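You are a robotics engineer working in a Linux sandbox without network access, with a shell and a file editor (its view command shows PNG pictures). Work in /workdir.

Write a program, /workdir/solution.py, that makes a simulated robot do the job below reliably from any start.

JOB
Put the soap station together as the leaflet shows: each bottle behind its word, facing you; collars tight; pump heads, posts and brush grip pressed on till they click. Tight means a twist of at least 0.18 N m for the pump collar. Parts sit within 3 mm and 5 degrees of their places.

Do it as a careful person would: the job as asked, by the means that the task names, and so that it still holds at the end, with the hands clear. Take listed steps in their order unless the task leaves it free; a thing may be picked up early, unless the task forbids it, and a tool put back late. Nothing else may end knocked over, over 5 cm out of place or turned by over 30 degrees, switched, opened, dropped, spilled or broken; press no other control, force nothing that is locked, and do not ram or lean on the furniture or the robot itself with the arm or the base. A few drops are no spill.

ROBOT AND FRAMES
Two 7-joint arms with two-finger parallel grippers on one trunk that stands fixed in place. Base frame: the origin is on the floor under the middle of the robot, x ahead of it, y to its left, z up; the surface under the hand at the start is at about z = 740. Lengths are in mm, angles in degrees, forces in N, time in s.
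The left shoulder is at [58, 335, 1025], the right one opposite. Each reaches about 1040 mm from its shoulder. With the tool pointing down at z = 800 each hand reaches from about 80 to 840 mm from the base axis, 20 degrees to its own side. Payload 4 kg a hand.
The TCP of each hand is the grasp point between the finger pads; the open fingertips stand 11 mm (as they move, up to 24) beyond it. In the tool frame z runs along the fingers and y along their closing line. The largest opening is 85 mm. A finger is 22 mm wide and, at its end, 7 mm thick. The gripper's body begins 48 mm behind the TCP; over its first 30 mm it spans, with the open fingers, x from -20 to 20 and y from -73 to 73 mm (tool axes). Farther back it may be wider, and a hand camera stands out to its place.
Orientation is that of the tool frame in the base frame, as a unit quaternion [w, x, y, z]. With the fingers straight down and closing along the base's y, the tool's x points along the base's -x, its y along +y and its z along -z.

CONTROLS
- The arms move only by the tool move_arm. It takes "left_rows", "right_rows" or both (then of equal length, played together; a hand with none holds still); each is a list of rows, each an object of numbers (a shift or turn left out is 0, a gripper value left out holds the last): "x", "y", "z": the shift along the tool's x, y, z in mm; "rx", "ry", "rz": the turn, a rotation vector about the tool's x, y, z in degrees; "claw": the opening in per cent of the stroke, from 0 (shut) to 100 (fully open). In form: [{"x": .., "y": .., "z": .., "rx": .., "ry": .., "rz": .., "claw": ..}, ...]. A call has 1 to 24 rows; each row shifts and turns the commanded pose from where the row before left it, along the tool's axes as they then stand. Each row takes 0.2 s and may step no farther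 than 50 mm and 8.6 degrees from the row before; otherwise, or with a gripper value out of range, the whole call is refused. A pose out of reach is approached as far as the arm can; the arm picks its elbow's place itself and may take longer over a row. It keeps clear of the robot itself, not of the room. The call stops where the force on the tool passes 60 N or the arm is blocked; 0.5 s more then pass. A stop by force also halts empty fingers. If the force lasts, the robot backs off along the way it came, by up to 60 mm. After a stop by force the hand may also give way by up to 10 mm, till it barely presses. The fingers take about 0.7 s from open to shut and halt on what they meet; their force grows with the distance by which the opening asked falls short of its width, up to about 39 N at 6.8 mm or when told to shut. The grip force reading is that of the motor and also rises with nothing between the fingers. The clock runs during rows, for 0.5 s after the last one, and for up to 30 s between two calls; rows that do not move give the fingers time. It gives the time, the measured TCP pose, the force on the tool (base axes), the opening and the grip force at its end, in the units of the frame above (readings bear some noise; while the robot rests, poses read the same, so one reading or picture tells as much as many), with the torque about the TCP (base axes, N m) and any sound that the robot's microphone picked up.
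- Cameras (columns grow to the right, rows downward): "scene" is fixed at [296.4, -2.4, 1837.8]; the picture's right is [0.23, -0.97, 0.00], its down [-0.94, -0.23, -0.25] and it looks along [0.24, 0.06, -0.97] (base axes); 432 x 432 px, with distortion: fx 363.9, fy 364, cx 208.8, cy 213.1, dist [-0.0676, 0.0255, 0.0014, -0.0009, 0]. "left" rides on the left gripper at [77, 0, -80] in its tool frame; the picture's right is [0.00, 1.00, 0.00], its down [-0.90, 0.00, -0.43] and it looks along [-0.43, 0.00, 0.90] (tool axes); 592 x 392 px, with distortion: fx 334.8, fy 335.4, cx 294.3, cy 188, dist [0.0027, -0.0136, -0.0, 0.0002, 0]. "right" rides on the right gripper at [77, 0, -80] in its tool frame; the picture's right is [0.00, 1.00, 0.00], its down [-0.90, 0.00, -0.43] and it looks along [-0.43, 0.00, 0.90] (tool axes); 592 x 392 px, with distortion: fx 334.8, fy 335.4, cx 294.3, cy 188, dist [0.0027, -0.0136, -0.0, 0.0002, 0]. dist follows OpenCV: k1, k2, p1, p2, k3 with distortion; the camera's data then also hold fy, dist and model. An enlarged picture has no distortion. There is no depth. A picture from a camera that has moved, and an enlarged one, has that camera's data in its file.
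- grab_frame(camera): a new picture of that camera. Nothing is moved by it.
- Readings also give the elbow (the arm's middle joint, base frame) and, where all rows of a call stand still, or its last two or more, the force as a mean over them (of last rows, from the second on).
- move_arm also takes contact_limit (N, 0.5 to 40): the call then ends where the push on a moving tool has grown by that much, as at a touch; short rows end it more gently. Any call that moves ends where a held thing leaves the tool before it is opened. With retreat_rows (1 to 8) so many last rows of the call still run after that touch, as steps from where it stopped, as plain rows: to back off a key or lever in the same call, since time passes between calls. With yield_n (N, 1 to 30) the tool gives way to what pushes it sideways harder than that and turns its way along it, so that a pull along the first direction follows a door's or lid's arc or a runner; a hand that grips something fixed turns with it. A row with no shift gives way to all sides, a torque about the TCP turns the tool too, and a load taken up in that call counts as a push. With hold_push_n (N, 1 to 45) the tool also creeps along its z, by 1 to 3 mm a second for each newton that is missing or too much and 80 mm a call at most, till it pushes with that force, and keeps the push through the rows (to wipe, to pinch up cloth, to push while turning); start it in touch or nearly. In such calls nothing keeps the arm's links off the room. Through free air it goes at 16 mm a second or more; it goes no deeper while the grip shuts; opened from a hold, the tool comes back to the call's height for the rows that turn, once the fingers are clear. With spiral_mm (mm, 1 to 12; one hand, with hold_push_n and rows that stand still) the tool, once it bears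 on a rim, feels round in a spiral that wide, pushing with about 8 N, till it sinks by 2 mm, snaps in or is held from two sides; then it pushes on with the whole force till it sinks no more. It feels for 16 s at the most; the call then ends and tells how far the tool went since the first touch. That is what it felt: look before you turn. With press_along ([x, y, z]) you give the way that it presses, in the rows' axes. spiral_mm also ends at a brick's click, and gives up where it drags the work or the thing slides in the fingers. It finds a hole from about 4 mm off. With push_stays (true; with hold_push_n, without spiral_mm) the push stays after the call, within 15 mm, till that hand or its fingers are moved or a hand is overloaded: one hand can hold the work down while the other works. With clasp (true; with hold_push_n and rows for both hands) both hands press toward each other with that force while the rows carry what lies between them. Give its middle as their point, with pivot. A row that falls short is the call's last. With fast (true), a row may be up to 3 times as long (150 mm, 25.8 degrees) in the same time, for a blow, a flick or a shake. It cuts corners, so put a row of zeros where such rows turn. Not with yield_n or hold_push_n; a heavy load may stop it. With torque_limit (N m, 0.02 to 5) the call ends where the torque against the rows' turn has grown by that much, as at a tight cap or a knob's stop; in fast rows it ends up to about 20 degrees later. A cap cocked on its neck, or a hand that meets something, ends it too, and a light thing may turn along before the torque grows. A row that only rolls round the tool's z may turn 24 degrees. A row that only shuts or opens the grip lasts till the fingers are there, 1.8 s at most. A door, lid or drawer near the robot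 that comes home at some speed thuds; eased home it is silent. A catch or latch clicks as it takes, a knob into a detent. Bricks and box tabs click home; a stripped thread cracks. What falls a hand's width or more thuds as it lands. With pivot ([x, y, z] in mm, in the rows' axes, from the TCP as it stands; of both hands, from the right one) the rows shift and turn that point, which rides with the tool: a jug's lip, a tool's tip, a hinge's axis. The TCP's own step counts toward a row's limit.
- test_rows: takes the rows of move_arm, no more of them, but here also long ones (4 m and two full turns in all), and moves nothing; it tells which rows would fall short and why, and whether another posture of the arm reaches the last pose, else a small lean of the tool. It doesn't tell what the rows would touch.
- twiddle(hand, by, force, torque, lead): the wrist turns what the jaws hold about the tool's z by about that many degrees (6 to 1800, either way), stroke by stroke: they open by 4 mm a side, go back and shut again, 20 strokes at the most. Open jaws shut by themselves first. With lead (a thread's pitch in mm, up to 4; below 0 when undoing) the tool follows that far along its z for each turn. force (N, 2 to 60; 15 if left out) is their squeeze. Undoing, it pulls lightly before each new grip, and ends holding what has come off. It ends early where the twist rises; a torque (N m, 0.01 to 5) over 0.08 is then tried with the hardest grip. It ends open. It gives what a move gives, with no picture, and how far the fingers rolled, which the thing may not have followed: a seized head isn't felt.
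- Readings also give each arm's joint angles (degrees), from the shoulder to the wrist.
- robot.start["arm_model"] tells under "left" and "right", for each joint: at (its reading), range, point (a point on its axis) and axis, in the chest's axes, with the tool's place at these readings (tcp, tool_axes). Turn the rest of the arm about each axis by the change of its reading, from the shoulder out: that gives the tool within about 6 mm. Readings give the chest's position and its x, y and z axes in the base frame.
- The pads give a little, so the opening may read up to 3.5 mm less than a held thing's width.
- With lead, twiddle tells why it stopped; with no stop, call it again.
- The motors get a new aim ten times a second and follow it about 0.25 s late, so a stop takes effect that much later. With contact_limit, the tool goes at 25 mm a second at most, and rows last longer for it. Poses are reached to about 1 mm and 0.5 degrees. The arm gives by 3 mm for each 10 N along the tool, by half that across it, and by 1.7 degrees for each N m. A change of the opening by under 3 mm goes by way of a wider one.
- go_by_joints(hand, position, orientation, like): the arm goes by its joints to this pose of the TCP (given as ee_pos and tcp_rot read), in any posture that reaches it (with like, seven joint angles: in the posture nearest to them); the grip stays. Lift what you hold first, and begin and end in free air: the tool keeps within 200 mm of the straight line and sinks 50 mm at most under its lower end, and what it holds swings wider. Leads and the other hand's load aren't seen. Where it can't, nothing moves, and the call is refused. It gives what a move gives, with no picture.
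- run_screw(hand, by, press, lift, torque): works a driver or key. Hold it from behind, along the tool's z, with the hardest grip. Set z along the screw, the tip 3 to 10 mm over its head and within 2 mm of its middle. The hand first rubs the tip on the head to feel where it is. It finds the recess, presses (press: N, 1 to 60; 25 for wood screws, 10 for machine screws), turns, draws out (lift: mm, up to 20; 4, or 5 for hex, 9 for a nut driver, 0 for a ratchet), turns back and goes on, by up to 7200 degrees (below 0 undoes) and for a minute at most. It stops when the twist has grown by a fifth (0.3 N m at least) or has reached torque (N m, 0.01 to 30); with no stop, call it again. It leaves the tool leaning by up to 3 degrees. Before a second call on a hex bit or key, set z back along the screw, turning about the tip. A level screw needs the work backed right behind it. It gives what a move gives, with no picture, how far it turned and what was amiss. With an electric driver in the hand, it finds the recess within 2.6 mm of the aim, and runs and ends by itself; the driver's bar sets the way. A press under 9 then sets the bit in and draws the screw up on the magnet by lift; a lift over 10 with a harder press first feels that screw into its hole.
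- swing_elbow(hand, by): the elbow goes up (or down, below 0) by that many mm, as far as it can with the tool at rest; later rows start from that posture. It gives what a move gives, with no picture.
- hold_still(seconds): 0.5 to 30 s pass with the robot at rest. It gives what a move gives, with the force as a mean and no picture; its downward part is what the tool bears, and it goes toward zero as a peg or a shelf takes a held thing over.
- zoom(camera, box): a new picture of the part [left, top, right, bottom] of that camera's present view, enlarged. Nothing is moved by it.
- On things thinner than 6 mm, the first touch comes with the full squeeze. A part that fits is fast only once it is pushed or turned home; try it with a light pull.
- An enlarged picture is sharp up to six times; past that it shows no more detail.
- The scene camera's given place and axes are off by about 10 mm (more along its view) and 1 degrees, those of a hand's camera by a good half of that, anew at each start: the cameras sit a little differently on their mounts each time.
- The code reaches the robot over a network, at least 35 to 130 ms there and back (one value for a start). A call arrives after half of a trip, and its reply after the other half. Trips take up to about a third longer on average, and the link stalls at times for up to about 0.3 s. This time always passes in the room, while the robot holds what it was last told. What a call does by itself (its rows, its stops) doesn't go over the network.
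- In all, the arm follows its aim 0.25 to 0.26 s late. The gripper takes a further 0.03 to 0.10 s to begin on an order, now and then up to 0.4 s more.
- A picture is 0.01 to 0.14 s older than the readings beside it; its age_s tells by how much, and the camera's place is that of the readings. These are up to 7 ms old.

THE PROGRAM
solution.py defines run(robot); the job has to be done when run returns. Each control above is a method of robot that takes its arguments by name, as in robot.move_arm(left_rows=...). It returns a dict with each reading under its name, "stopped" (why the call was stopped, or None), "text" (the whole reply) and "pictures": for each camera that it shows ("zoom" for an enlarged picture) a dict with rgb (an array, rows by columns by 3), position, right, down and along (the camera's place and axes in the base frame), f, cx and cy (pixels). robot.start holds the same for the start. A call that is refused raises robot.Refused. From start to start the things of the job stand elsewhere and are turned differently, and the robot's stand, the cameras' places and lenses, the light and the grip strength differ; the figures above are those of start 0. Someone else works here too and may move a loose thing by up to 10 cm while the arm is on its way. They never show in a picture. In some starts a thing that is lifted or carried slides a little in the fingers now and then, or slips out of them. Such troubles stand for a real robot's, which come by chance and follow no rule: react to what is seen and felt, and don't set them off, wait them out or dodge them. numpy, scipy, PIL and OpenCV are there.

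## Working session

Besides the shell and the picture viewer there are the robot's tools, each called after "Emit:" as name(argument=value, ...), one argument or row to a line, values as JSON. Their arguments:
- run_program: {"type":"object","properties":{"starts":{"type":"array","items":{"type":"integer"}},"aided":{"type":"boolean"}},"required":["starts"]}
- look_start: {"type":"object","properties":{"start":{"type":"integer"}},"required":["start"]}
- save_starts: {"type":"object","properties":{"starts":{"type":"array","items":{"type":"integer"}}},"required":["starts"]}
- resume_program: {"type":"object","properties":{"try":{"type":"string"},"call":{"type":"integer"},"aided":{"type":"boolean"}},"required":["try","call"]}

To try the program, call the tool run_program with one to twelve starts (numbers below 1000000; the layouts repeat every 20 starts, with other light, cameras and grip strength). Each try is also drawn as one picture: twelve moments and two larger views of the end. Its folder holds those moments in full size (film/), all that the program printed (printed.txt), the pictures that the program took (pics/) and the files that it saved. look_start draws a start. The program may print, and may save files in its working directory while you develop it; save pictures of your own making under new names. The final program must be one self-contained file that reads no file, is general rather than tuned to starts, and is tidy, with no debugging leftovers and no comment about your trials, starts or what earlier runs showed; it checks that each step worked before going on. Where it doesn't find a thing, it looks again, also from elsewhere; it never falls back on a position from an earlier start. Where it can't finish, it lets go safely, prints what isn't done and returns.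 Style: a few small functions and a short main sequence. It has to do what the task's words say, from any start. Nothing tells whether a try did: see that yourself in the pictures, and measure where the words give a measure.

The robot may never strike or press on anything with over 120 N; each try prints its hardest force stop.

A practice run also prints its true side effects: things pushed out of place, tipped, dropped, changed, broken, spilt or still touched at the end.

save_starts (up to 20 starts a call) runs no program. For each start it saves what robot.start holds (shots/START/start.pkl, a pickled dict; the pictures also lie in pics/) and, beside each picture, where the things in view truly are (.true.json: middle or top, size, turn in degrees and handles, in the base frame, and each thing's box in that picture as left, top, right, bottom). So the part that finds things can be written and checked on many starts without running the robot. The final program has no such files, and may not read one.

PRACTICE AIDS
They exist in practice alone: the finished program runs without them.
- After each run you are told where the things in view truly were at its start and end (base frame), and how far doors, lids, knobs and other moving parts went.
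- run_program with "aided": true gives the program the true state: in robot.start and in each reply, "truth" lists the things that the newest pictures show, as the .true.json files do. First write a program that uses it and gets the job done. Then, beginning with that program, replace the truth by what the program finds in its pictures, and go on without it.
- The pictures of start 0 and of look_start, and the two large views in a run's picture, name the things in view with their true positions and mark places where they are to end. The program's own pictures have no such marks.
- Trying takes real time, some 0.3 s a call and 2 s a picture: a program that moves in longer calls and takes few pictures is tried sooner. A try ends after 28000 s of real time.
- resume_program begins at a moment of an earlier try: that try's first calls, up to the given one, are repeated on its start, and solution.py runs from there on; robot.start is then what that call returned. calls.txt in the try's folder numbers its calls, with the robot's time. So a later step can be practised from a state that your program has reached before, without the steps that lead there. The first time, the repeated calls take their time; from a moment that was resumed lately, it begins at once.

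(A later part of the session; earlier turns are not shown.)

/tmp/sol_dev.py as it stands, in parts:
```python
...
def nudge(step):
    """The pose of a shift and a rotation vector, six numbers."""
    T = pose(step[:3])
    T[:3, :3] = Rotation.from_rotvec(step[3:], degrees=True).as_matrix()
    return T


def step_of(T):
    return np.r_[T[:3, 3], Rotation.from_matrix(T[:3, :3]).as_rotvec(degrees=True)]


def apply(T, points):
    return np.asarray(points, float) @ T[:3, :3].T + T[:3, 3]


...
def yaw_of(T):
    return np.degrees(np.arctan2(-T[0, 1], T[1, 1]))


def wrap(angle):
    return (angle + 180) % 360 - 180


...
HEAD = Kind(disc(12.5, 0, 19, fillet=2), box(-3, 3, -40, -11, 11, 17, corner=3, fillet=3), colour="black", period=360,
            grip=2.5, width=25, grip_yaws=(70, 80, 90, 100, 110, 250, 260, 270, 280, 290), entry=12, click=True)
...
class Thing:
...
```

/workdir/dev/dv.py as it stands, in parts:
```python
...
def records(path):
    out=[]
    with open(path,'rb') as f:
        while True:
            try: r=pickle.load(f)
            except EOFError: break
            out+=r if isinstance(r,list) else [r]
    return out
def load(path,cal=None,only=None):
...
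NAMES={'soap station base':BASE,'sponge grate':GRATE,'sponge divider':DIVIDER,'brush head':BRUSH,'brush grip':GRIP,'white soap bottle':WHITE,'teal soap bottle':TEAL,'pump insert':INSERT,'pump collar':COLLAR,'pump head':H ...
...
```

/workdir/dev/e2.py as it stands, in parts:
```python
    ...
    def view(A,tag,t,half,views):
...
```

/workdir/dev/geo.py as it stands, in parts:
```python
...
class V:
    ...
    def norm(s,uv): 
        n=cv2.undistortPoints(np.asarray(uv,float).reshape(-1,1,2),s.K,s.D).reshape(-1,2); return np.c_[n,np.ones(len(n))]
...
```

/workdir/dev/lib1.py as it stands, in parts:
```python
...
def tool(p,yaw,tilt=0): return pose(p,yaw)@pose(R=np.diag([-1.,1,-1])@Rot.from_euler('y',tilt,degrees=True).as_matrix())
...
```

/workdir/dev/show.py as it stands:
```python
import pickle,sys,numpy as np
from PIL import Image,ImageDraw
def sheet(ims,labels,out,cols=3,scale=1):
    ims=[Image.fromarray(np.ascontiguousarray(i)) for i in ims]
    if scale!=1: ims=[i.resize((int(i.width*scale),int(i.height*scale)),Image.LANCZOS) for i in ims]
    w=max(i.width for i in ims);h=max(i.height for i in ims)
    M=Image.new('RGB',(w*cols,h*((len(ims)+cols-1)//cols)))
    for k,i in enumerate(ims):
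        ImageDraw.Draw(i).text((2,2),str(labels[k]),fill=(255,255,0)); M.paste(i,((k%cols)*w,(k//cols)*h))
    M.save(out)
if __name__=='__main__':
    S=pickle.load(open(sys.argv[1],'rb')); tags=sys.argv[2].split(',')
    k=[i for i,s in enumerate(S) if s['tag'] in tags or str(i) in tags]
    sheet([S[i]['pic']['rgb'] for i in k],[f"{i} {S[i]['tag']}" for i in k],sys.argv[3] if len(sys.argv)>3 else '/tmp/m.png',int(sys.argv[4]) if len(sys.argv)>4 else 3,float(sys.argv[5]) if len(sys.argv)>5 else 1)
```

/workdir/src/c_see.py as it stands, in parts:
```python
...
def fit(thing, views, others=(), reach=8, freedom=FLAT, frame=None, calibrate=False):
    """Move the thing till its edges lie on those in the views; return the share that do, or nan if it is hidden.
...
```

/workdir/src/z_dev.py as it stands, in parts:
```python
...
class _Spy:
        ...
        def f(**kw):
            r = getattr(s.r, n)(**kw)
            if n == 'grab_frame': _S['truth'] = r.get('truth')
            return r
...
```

View /tmp/m.png

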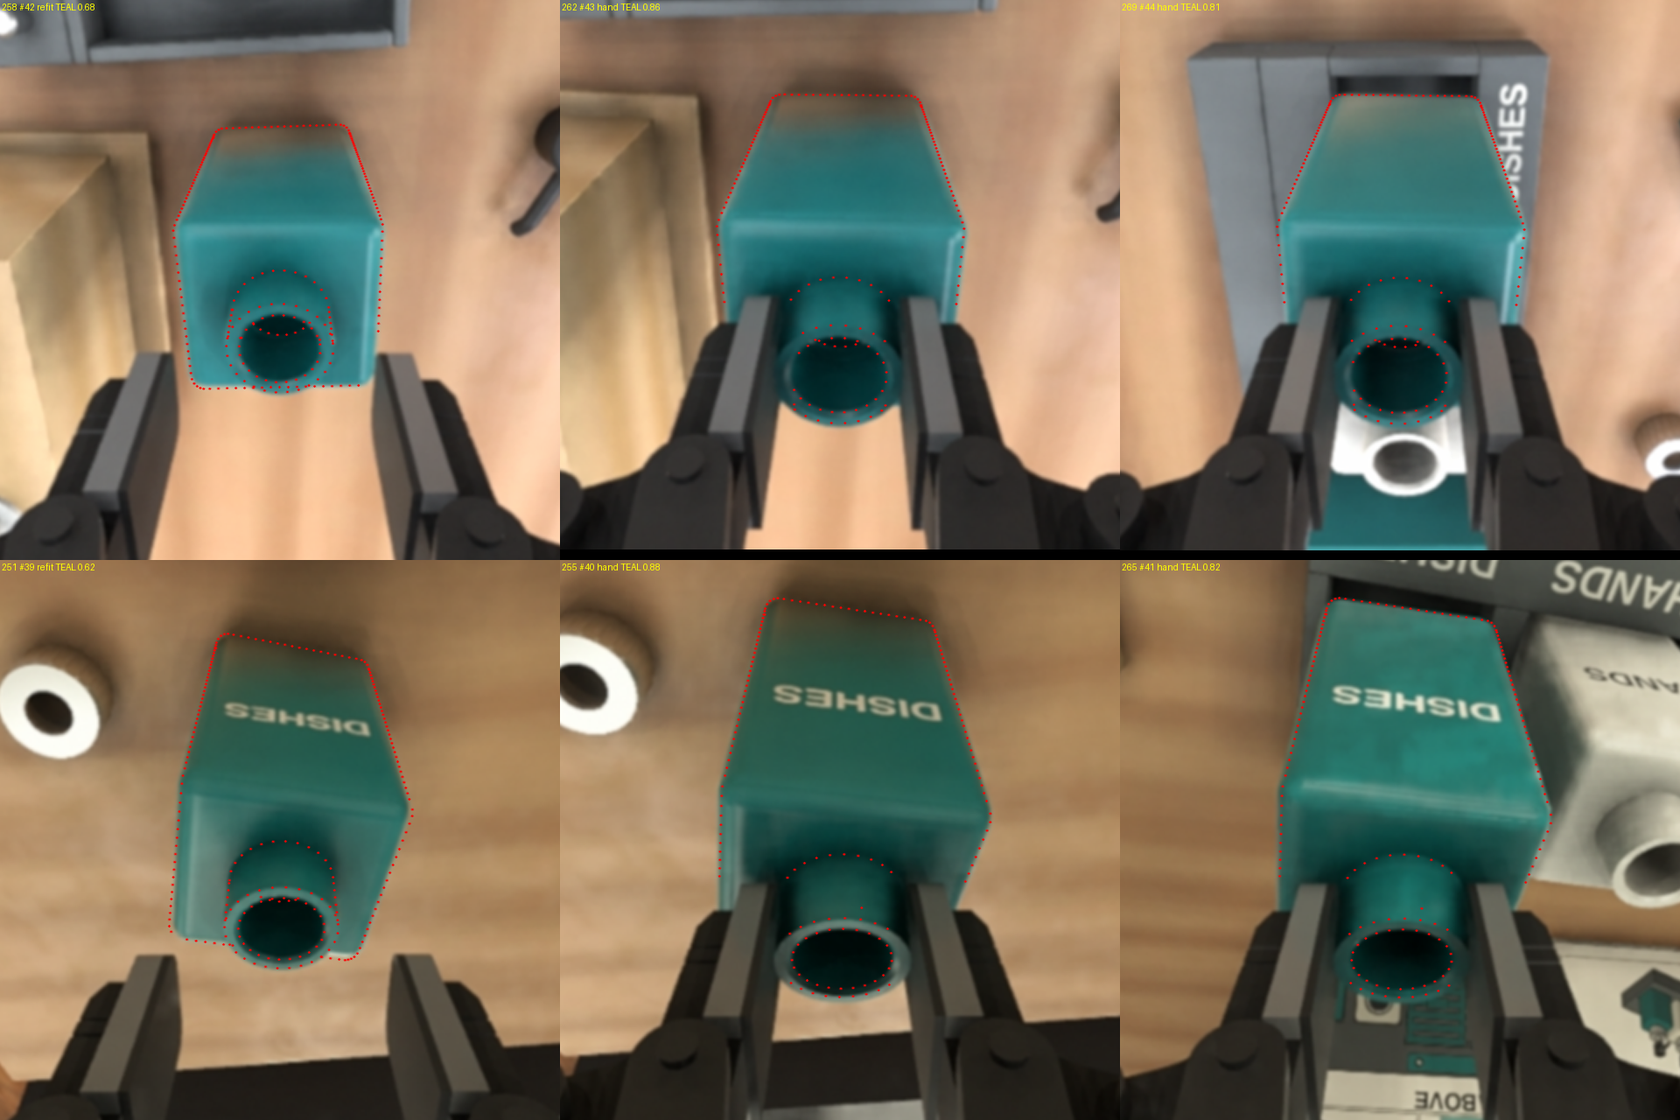

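```bash
cd /workdir && cat > dev/t6.py <<'E'
import sys; sys.path.insert(0,'/workdir/dev')
from dv import *
SL=[(d,0) for d in (0,4,8,12,16,21,27)]+[(2,a) for a in (-16,-8,8,16)]
def sih(view,kind,guess,reach,freedom):
    seen=Thing(kind,view.tool@guess); s=fit(seen,[view],(),reach,freedom,frame=view.tool); return np.nan_to_num(s),inv(view.tool)@seen.T
def tp(v,kind,near):
    c=apply(near,(0,-14.6*(kind is HEAD),kind.height/2)); ts=[t for t in v.truth or [] if NAMES.get(t['name']) is kind]
    if not ts: return None
    t=min(ts,key=lambda t:norm(c-t['centre'])); return apply(inv(v.tool),t['centre']),wrap(t['yaw']-yaw_of(v.tool)),t['tilt']
out=[]
for path in sorted(glob.glob('/workdir/runs/'+sys.argv[1]+'/snaps.pk')):
    F=[r for r in records(path) if 'fit' in r]
    C=[(F[i-1],F[i],F[i+1]) for i in range(1,len(F)-2) if F[i-1]['fit']=='refit' and all(F[i+k]['fit']=='hand' for k in range(3))]
    if not C: continue
    V,arms=load(path,'run',{f['n'] for c in C for f in c[1:]})
    for r,a,b in C:
        kind=getattr(sol_dev,a['kind']); v1,v2=V[a['n']],V[b['n']]
        th=Thing(kind,r['T']); s0=fit(th,[v1],(),10,(3,3,0,0,0,3)); old=inv(v1.tool)@th.T
        down=-v2.tool[2,:3]; t0=time.time()
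        fs=[sih(v2,kind,nudge([*d*down,0,l,0])@old,10,(3,.5,3,.5,3,3)) for d,l in SL]
        share,new=max(fs,key=lambda f:f[0])
        tight=lambda v,p:sih(v,kind,p,3,[.5]*6)[0]
        gain=share-tight(v2,old); loss=tight(v1,old)-tight(v1,new)
        t1,t2=tp(v1,kind,th.T),tp(v2,kind,v2.tool@new)
        true=np.r_[t2[0]-t1[0],wrap(t2[1]-t1[1]),t2[2]] if t1 and t2 else np.zeros(5)
        c=(0,0,kind.height/2); est=np.r_[apply(new,c)-apply(old,c),step_of(inv(old)@new)[5],norm(step_of(inv(old)@new)[3:5])]
        real=norm(true[[0,2]])>2.2 or abs(true[3])>2.5 and kind.period or true[4]>2
        if real or min(gain,loss)>0.06: print(path[-16:-9],int(v2.t),a['kind'],'REAL' if real else '','s0 %.2f share %.2f gain %.2f loss %.2f'%(s0,share,gain,loss),'est',est.round(1),'true',true.round(1),flush=True)
        out.append(time.time()-t0)
print(len(out),np.mean(out))
E
(python dev/t6.py '013*' > /tmp/o1.txt &) ; python dev/t6.py '016*' | tr -s ' '; cat /tmp/o1.txt | tr -s ' '
```

```text
start62 513 COLLAR s0 0.91 share 0.79 gain 0.07 loss 0.13 est [ 2. -0. -2. 0. 1.3] true [ 0.5 0.1 -0.8 0.8 0. ]
start65 458 COLLAR s0 0.90 share 0.86 gain 0.22 loss 0.14 est [ 1.5 -0. -1.4 -0.1 2. ] true [0. 0.9 0. 0.6 0. ]
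start65 599 HEAD REAL s0 0.60 share 0.76 gain 0.14 loss -0.17 est [ 0.7 -0. -1.2 0.1 0.5] true [ 2.4 -0.5 -0.1 -0.7 0. ]
start65 679 RAIL s0 0.99 share 1.00 gain 0.10 loss 0.08 est [-0.5 -0. 0.7 0. 1.6] true [ 0.2 -1.3 -0.5 0. 0. ]
start66 362 COLLAR s0 0.67 share 0.78 gain 0.14 loss 0.24 est [ 0.2 -0.1 2.7 0. 6.5] true [ 0.1 -0.2 0. 0.1 0. ]
start67 125 GRATE REAL s0 0.58 share 0.71 gain 0.22 loss 0.21 est [-0.4 0.3 4.6 0.1 0.8] true [1. 1.5 3.9 0.1 0. ]
start67 199 GRIP REAL s0 0.32 share 0.64 gain 0.25 loss -0.25 est [-3.8 -0.3 4.9 -0.2 0.5] true [-1.5 0.3 1.8 -1.3 3. ]
start67 348 COLLAR s0 0.86 share 0.74 gain 0.13 loss 0.16 est [ 1.8 -0.2 -2. 0.1 1.8] true [-0.1 0.2 0.2 -7.6 0. ]
start67 627 POST s0 0.48 share 0.86 gain 0.08 loss 0.14 est [ 3.6 -0.1 2.1 -0.9 4.9] true [-0.6 -1.1 -0.1 5.9 0. ]
start67 682 RAIL s0 0.97 share 0.96 gain 0.07 loss 0.06 est [-0.6 -0.1 2.2 -0.2 1.4] true [-0.6 -0.2 0.9 -0.1 0. ]
start72 188 BRUSH s0 0.72 share 0.68 gain 0.16 loss 0.07 est [-1.1 -0.1 0.7 0.1 3.8] true [-0.7 -0.7 0.3 0. 0. ]
start73 232 DIVIDER s0 0.86 share 0.84 gain 0.14 loss 0.11 est [-12.5 0.9 22.6 0.7 0.8] true [ 0.3 -0.6 -0.1 -0.5 1. ]
start73 356 TEAL REAL s0 0.80 share 0.67 gain 0.02 loss 0.23 est [-0.6 -0.3 2.9 -0. 0.6] true [ 0.5 -0.5 2.8 -0.1 0. ]
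start73 439 COLLAR s0 0.87 share 0.85 gain 0.15 loss 0.12 est [ 1.5 0. -1.3 0.2 2.4] true [ 1.2 0.9 0.4 -0.1 0. ]
start73 651 HEAD s0 0.80 share 0.95 gain 0.08 loss 0.08 est [-0.1 -0.1 0.5 -1.1 6.3] true [ 0.5 -0.8 0.5 0. 0. ]
start73 680 HEAD REAL s0 0.87 share 0.68 gain 0.02 loss 0.45 est [-0.1 0.3 0.1 2.4 7.8] true [-0.1 1. 0.2 4.2 0. ]
start73 708 POST REAL s0 0.60 share 0.96 gain 0.33 loss 0.20 est [-5.1 0.4 16.1 1.8 1.5] true [-4.5 0.6 16.9 -0.7 1. ]
107 0.6410460405260603
start40 335 COLLAR s0 0.82 share 0.92 gain 0.20 loss 0.11 est [ 1.1 -0. -0.9 -0.2 2. ] true [-0. 0.6 -0.1 0. 0. ]
start40 573 HEAD REAL s0 0.80 share 0.95 gain 0.00 loss -0.00 est [ 0.4 -0. -0.6 -0.8 0.2] true [ 2.3 -0.5 -0.4 0.3 1. ]
start41 486 COLLAR s0 0.87 share 0.86 gain 0.21 loss 0.11 est [ 1.2 -0.1 -0.9 0.1 3.2] true [-0.2 -0.2 -0.2 0.1 0. ]
start41 643 HEAD REAL s0 0.51 share 0.67 gain 0.18 loss 0.13 est [ 1.1 -0.2 -1.3 -1.9 5.2] true [0.2 1.6 0.3 3.2 3. ]
start43 427 COLLAR s0 0.70 share 0.76 gain 0.24 loss 0.08 est [ 2.5 0.1 -2.5 0. 0.8] true [ 0.4 -0.4 0.3 -0. 0. ]
start43 578 COLLAR s0 0.88 share 0.77 gain 0.15 loss 0.10 est [ 1.6 0.1 -1.5 -0.4 2.1] true [ 0.1 0.6 0.5 -0.1 0. ]
start58 565 HEAD s0 0.90 share 1.00 gain 0.10 loss 0.14 est [-1.2 0.1 1.8 -0.5 0.3] true [-0.7 -1.3 0.9 -0.3 0. ]
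57 0.7228777283116391
```

```bash
cd /workdir && ls && wc -l src/*.py && cat src/a_shapes.py src/b_parts.py
```

```text
build.sh
dev
mont.py
pics
runs
shots
solution.py
src
start0
  176 src/a_shapes.py
   93 src/b_parts.py
  158 src/c_see.py
   89 src/d_find.py
  132 src/e_arm.py
  209 src/f_bench.py
  104 src/g_plan.py
  271 src/h_job.py
   33 src/z_dev.py
 1265 total
"""Put the soap station together with two arms and their hand cameras.

Every thing is a small solid model. The models are matched to the pictures to find the things,
and the same models give the clearance for choosing grasps. Lengths are mm, angles degrees.
"""
import functools
import itertools

import cv2
import numpy as np
from numpy.linalg import inv, norm
from scipy.spatial.transform import Rotation

TABLE = 740.0


class Unfinished(Exception):
    """A step can't be done."""


# ---------------------------------------------------------------- poses

def pose(at=(0, 0, 0), yaw=0.0, pitch=0.0):
    cy, sy, cp, sp = (f(np.radians(a)) for a in (yaw, pitch) for f in (np.cos, np.sin))
    return np.array([[cy * cp, -sy, cy * sp, at[0]], [sy * cp, cy, sy * sp, at[1]],
                     [-sp, 0, cp, at[2]], [0, 0, 0, 1]])


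def nudge(step):
    """The pose of a shift and a rotation vector, six numbers."""
    T = pose(step[:3])
    T[:3, :3] = Rotation.from_rotvec(step[3:], degrees=True).as_matrix()
    return T


def step_of(T):
    return np.r_[T[:3, 3], Rotation.from_matrix(T[:3, :3]).as_rotvec(degrees=True)]


def apply(T, points):
    return np.asarray(points, float) @ T[:3, :3].T + T[:3, 3]


def raised(T, height):
    return pose((0, 0, height)) @ T


def yaw_of(T):
    return np.degrees(np.arctan2(-T[0, 1], T[1, 1]))


def wrap(angle):
    return (angle + 180) % 360 - 180


# ---------------------------------------------------------------- shapes

def box(x0, x1, y0, y1, z0, z1, corner=0.0, fillet=0.0):
    return (x0 + x1) / 2, (y0 + y1) / 2, (x1 - x0) / 2, (y1 - y0) / 2, z0, z1, corner, fillet, 1


def disc(radius, z0, z1, x=0.0, y=0.0, fillet=0.0):
    return x, y, radius, radius, z0, z1, radius, fillet, 1


def cut(solid):
    """The solid as a hollow, open at the top."""
    return *solid[:-1], -1


def outline(x, y, a, b, corner, spacing):
    """Points round a rounded rectangle, with their outward normals."""
    points, normals = [], []
    for quarter, (along, across) in enumerate([(b, a), (a, b)] * 2):
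        count = int(np.ceil(2 * (along - corner) / spacing))
        side = np.c_[np.full(count, across), (along - corner) * ((2 * np.arange(count) + 1) / count - 1)]
        arc = max(5, int(1.6 * corner / spacing)) if corner > 2 else 1
        angles = (np.arange(arc) + 0.5) * np.pi / 2 / arc
        fan = np.c_[np.cos(angles), np.sin(angles)]
        turn = pose(yaw=90 * quarter)[:2, :2].T
        points.append(np.r_[side, [across - corner, along - corner] + corner * fan] @ turn + (x, y))
        normals.append(np.r_[np.tile([1, 0], (count, 1)), fan] @ turn)
    return np.concatenate(points), np.concatenate(normals)


def rounded(a, b, radius):
    """Signed distance from a rounded corner, given those from its two faces."""
    a, b = a + radius, b + radius
    return np.hypot(np.maximum(a, 0), np.maximum(b, 0)) + np.minimum(np.maximum(a, b), 0) - radius


class Shape:
    """Upright rounded boxes, added and cut in their order. The origin is the middle of the foot."""

    def __init__(self, *solids):
        self.solids = np.array(solids, float)
        self.spacing = 2 + self.solids[:, 2:4].max() / 50
        self.outlines = [outline(*s[:4], s[6], self.spacing) for s in self.solids]
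        self.skin = np.concatenate([self.hoops(s) for s in self.solids if s[8] > 0])
        self.radius = norm(self.skin[:, :2], axis=1).max()
        self.height = self.skin[:, 2].max()
        self.middle = (self.skin.min(0) + self.skin.max(0)) / 2
        self.span = norm(self.skin - self.middle, axis=1).max()

    @staticmethod
    def hoops(solid):
        ring = outline(*solid[:4], solid[6], 14)[0]
        heights = np.linspace(solid[4], solid[5], int((solid[5] - solid[4]) / 20) + 2)
        return np.c_[np.tile(ring, (len(heights), 1)), heights.repeat(len(ring))]

    def distance(self, points):
        """Signed distance of the points from the surface."""
        x, y, a, b, z0, z1, corner, fillet, sign = self.solids.T[:, :, None]
        flat = rounded(abs(points[:, 0] - x) - a, abs(points[:, 1] - y) - b, corner)
        whole = rounded(flat, np.maximum(z0 - points[:, 2], np.where(sign > 0, points[:, 2] - z1, -1e3)), fillet)
        total = np.inf
        for each, added in zip(whole, sign[:, 0] > 0):
            total = np.minimum(total, each) if added else np.maximum(total, -each)
        return total

    def edges(self, eye):
        """Rims and contours as they may show from eye: points and their directions."""
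        points, directions = [], []
        for solid, (ring, normal) in zip(self.solids, self.outlines):
            z0, z1, corner, fillet = solid[4:8]
            facing = ((eye[:2] - ring) * normal).sum(1)
            for z, up in ((z1, 1), (z0, -1)):
                slope = np.arctan2(-up * facing, eye[2] - z)
                keep = slope > -0.1 if fillet > 1.5 else np.ones(len(ring), bool)
                slope = np.where(slope > 0, slope.clip(None, np.pi / 2), np.pi / 4 * (fillet <= 1.5))
                rim = np.c_[ring - fillet * (1 - np.cos(slope))[:, None] * normal,
                            z - up * fillet * (1 - np.sin(slope))]
                points.append(rim[keep])
                directions.append(np.c_[-normal[:, 1], normal[:, 0], 0 * slope][keep])
            heights = np.arange(z0 + fillet + 2, z1 - fillet - 1, self.spacing)
            for spot in self.contour(solid, eye):
                points.append(np.c_[np.tile(spot, (len(heights), 1)), heights])
                directions.append(np.tile([0, 0, 1], (len(heights), 1)))
        return np.concatenate(points), np.concatenate(directions)

    @staticmethod
    def contour(solid, eye):
        """The two spots of a solid's outline that rays from eye just touch."""
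        middle, corner = solid[:2], solid[6]
        hubs = middle + (solid[2:4] - corner) * [[1, 1], [1, -1], [-1, -1], [-1, 1]]
        rays = (hubs - eye[:2]) @ [1, 1j]
        if (abs(eye[:2] - middle) < solid[2:4] + 1).all():
            return []
        spots = []
        for side in (1, -1):
            touch = rays * np.exp(1j * side * np.arcsin(corner / abs(rays)))
            k = np.argmax(side * np.angle(touch / rays.mean()))
            out = 1j * side * touch[k] / abs(touch[k])
            spots.append(hubs[k] + corner * np.array([out.real, out.imag]))
        return spots


def fingertip(opening):
    """How far the fingertips stand beyond the TCP."""
    return 24 - 57 * (1 - np.cos(np.arcsin(opening / 114 - 0.087)))


def fingers(opening):
    """Both fingers with their links, as solids in the tool frame."""
    tip, half = fingertip(opening), opening / 2
    parts = [(11, half, half + 8, tip - 38, tip), (11, half + 5, half + 15, tip - 38, tip - 12),
             (13, half + 3, half + 21, tip - 46, tip - 36), (14, half + 3, half + 32, tip - 60, tip - 44),
             (19, 18 + half / 4, 42 + half * 0.75, tip - 70, tip - 58), (19, 18 + half / 4, 53 + half / 2, -75, tip - 70)]
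    return [box(-x, x, *sorted((side * y0, side * y1)), z0, z1) for x, y0, y1, z0, z1 in parts for side in (1, -1)]


@functools.lru_cache(None)
def hand(opening):
    """The whole hand with camera and wrist, in the tool frame."""
    return Shape(*fingers(opening), box(-20, 20, -25, 25, -78, -48), box(-30, 30, -70, 70, -100, -75),
                 disc(45, -200, -90), box(52, 102, -23, 23, -110, -68))


# ---------------------------------------------------------------- the parts

class Kind(Shape):
    """A shape with its colour, the turn after which it looks the same, and how it is held and seated.

    grip: height of the fingertips on it; width: between the fingers; grip_yaws: ways the fingers may close;
    rests: height of its foot while it waits; entry: how far above its seat it first meets its place;
    click: it has to be pressed till it clicks; worded: one face bears a word.
    """

    def __init__(self, *solids, colour=None, period=0, grip=0, width=0, grip_yaws=range(0, 360, 20),
                 grip_at=(0, 0), rests=0, entry=0, click=False, worded=False):
        super().__init__(*solids)
        self.colour, self.period, self.rests, self.worded = colour, period, rests, worded
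        self.grip, self.width, self.grip_yaws, self.grip_at = grip, width, grip_yaws, grip_at
        self.entry, self.click = entry, click


def bottle(colour):
    return Kind(box(-26, 26, -26, 26, 0, 94, corner=4, fillet=4), disc(12.5, 94, 110), cut(disc(9.5, 90, 110)),
                colour=colour, period=90, grip=96, width=25, entry=22, worded=True)


ACROSS = (90, 270)
BASE = Kind(box(-152, 152, -65, 65, 0, 34), cut(box(-147.5, 20.2, -60.2, 34.2, 12, 34)),
            cut(box(24.8, 79.3, -40.2, 14.2, 12, 34)), cut(box(91, 145.5, -40.2, 14.2, 12, 34)),
            disc(29.3, 12, 21, -105.2, -13), cut(disc(26, 12, 21, -105.2, -13)),
            disc(4, 34, 48, -138.1, 52), disc(4, 34, 48, 1.9, 52),
            colour="grey", period=360, grip=14, width=5, grip_yaws=ACROSS, grip_at=(22.5, -4))
GRATE = Kind(box(-34, 34, -45, 45, 0, 6), *(cut(box(-28, 28, y - 2.8, y + 2.8, 0, 6)) for y in np.arange(-2.5, 3) * 13.7),
             box(-12, 12, -6, 6, 6, 28), colour="teal", period=180, grip=9, width=24, grip_yaws=ACROSS, entry=22)
DIVIDER = Kind(box(-3, 3, -46, 46, 0, 62), colour="teal", period=180, grip=45, width=6, grip_yaws=ACROSS,
               rests=12, entry=22)
BRUSH = Kind(disc(24, 0, 18, fillet=2), disc(25, 18, 33, fillet=1), disc(5, 33, 44), colour="brown", grip=19, width=50, entry=9)
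GRIP = Kind(disc(13, 0, 12), disc(18, 12, 32, fillet=4), colour="brown", grip=10, width=36, entry=11, click=True)
WHITE, TEAL = bottle("white"), bottle("teal")
INSERT = Kind(disc(2.5, 0, 58), disc(8, 58, 86), disc(12.5, 86, 88), disc(7, 88, 102), disc(4.5, 102, 120),
              colour="steel", grip=91, width=14, rests=10, entry=86)
COLLAR = Kind(disc(16.5, 0, 18, fillet=1), cut(disc(7.7, 0, 18)), colour="steel", grip=2.5, width=34, entry=42)
HEAD = Kind(disc(12.5, 0, 19, fillet=2), box(-3, 3, -40, -11, 11, 17, corner=3, fillet=3), colour="black", period=360,
            grip=2.5, width=25, grip_yaws=(70, 80, 90, 100, 110, 250, 260, 270, 280, 290), entry=12, click=True)
POST = Kind(disc(7.5, 0, 105), disc(4, 105, 118), colour="steel", grip=75, width=15, rests=12, entry=14, click=True)
RAIL = Kind(box(-83, 83, -9, 9, 0, 12, corner=2, fillet=1), cut(disc(4.5, 0, 12, -70)), cut(disc(4.5, 0, 12, 70)),
            colour="teal", period=180, grip=2.5, width=18, grip_yaws=(0, 180), entry=13)

FOOTPRINT, TURNING_CIRCLE = Shape(BASE.solids[0]), Shape(disc(166, 0, 34))
HOLDER = Shape(box(-68, 68, -40, 40, 0, 8), box(-58, 58, -28, 28, 8, 96))
BOARD = Shape(box(-54, 117, -50, 50, 0, 12), box(-40, 40, -14, 14, 12, 26), box(74, 99, -46, 46, 12, 26))
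LEAFLET = Shape(box(0, 300, -215, 215, -60, 2))

# The leaflet's steps in their order: name, kind, and its seat in the frame of the base.
STEPS = [("sponge grate", GRATE, (-16.15, -13, 12)), ("sponge divider", DIVIDER, (-60, -13, 12)),
         ("brush head", BRUSH, (-105.2, -13, 12)), ("brush grip", GRIP, (-105.2, -13, 45)),
         ("HANDS bottle", WHITE, (52.1, -13, 12)), ("DISHES bottle", TEAL, (118.2, -13, 12)),
         ("DISHES insert", INSERT, (118.2, -13, 36)), ("HANDS insert", INSERT, (52.1, -13, 36)),
         ("DISHES collar", COLLAR, (118.2, -13, 114)), ("HANDS collar", COLLAR, (52.1, -13, 114)),
         ("DISHES pump head", HEAD, (118.2, -13, 144)), ("HANDS pump head", HEAD, (52.1, -13, 144)),
         ("left post", POST, (-138.1, 52, 34)), ("right post", POST, (1.9, 52, 34)),
         ("cloth rail", RAIL, (-68.1, 52, 139))]


class Thing:
    def __init__(self, kind, T):
        self.kind, self.T = kind, T

    @property
    def skin(self):
        return apply(self.T, self.kind.skin)

    def distance(self, points):
        return self.kind.distance(apply(inv(self.T), points))

    def gap(self, others, most=30.0):
        """The room between this thing and the nearest of the others."""
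        skin = self.skin
        for other in nearby(skin, others, most):
            most = min(most, other.distance(skin).min(), self.distance(other.skin).min())
        return most


def nearby(points, things, within):
    low, high = points.min(0, initial=1e4), points.max(0, initial=-1e4)
    for thing in things:
        middle = apply(thing.T, thing.kind.middle)
        if norm(middle - middle.clip(low, high)) < thing.kind.span + within:
            yield thing


def clearance(points, things, most=30.0):
    """Distance of each point from the nearest of the things."""
    return np.min([np.full(len(points), most), *(thing.distance(points) for thing in nearby(points, things, most))], axis=0)
```

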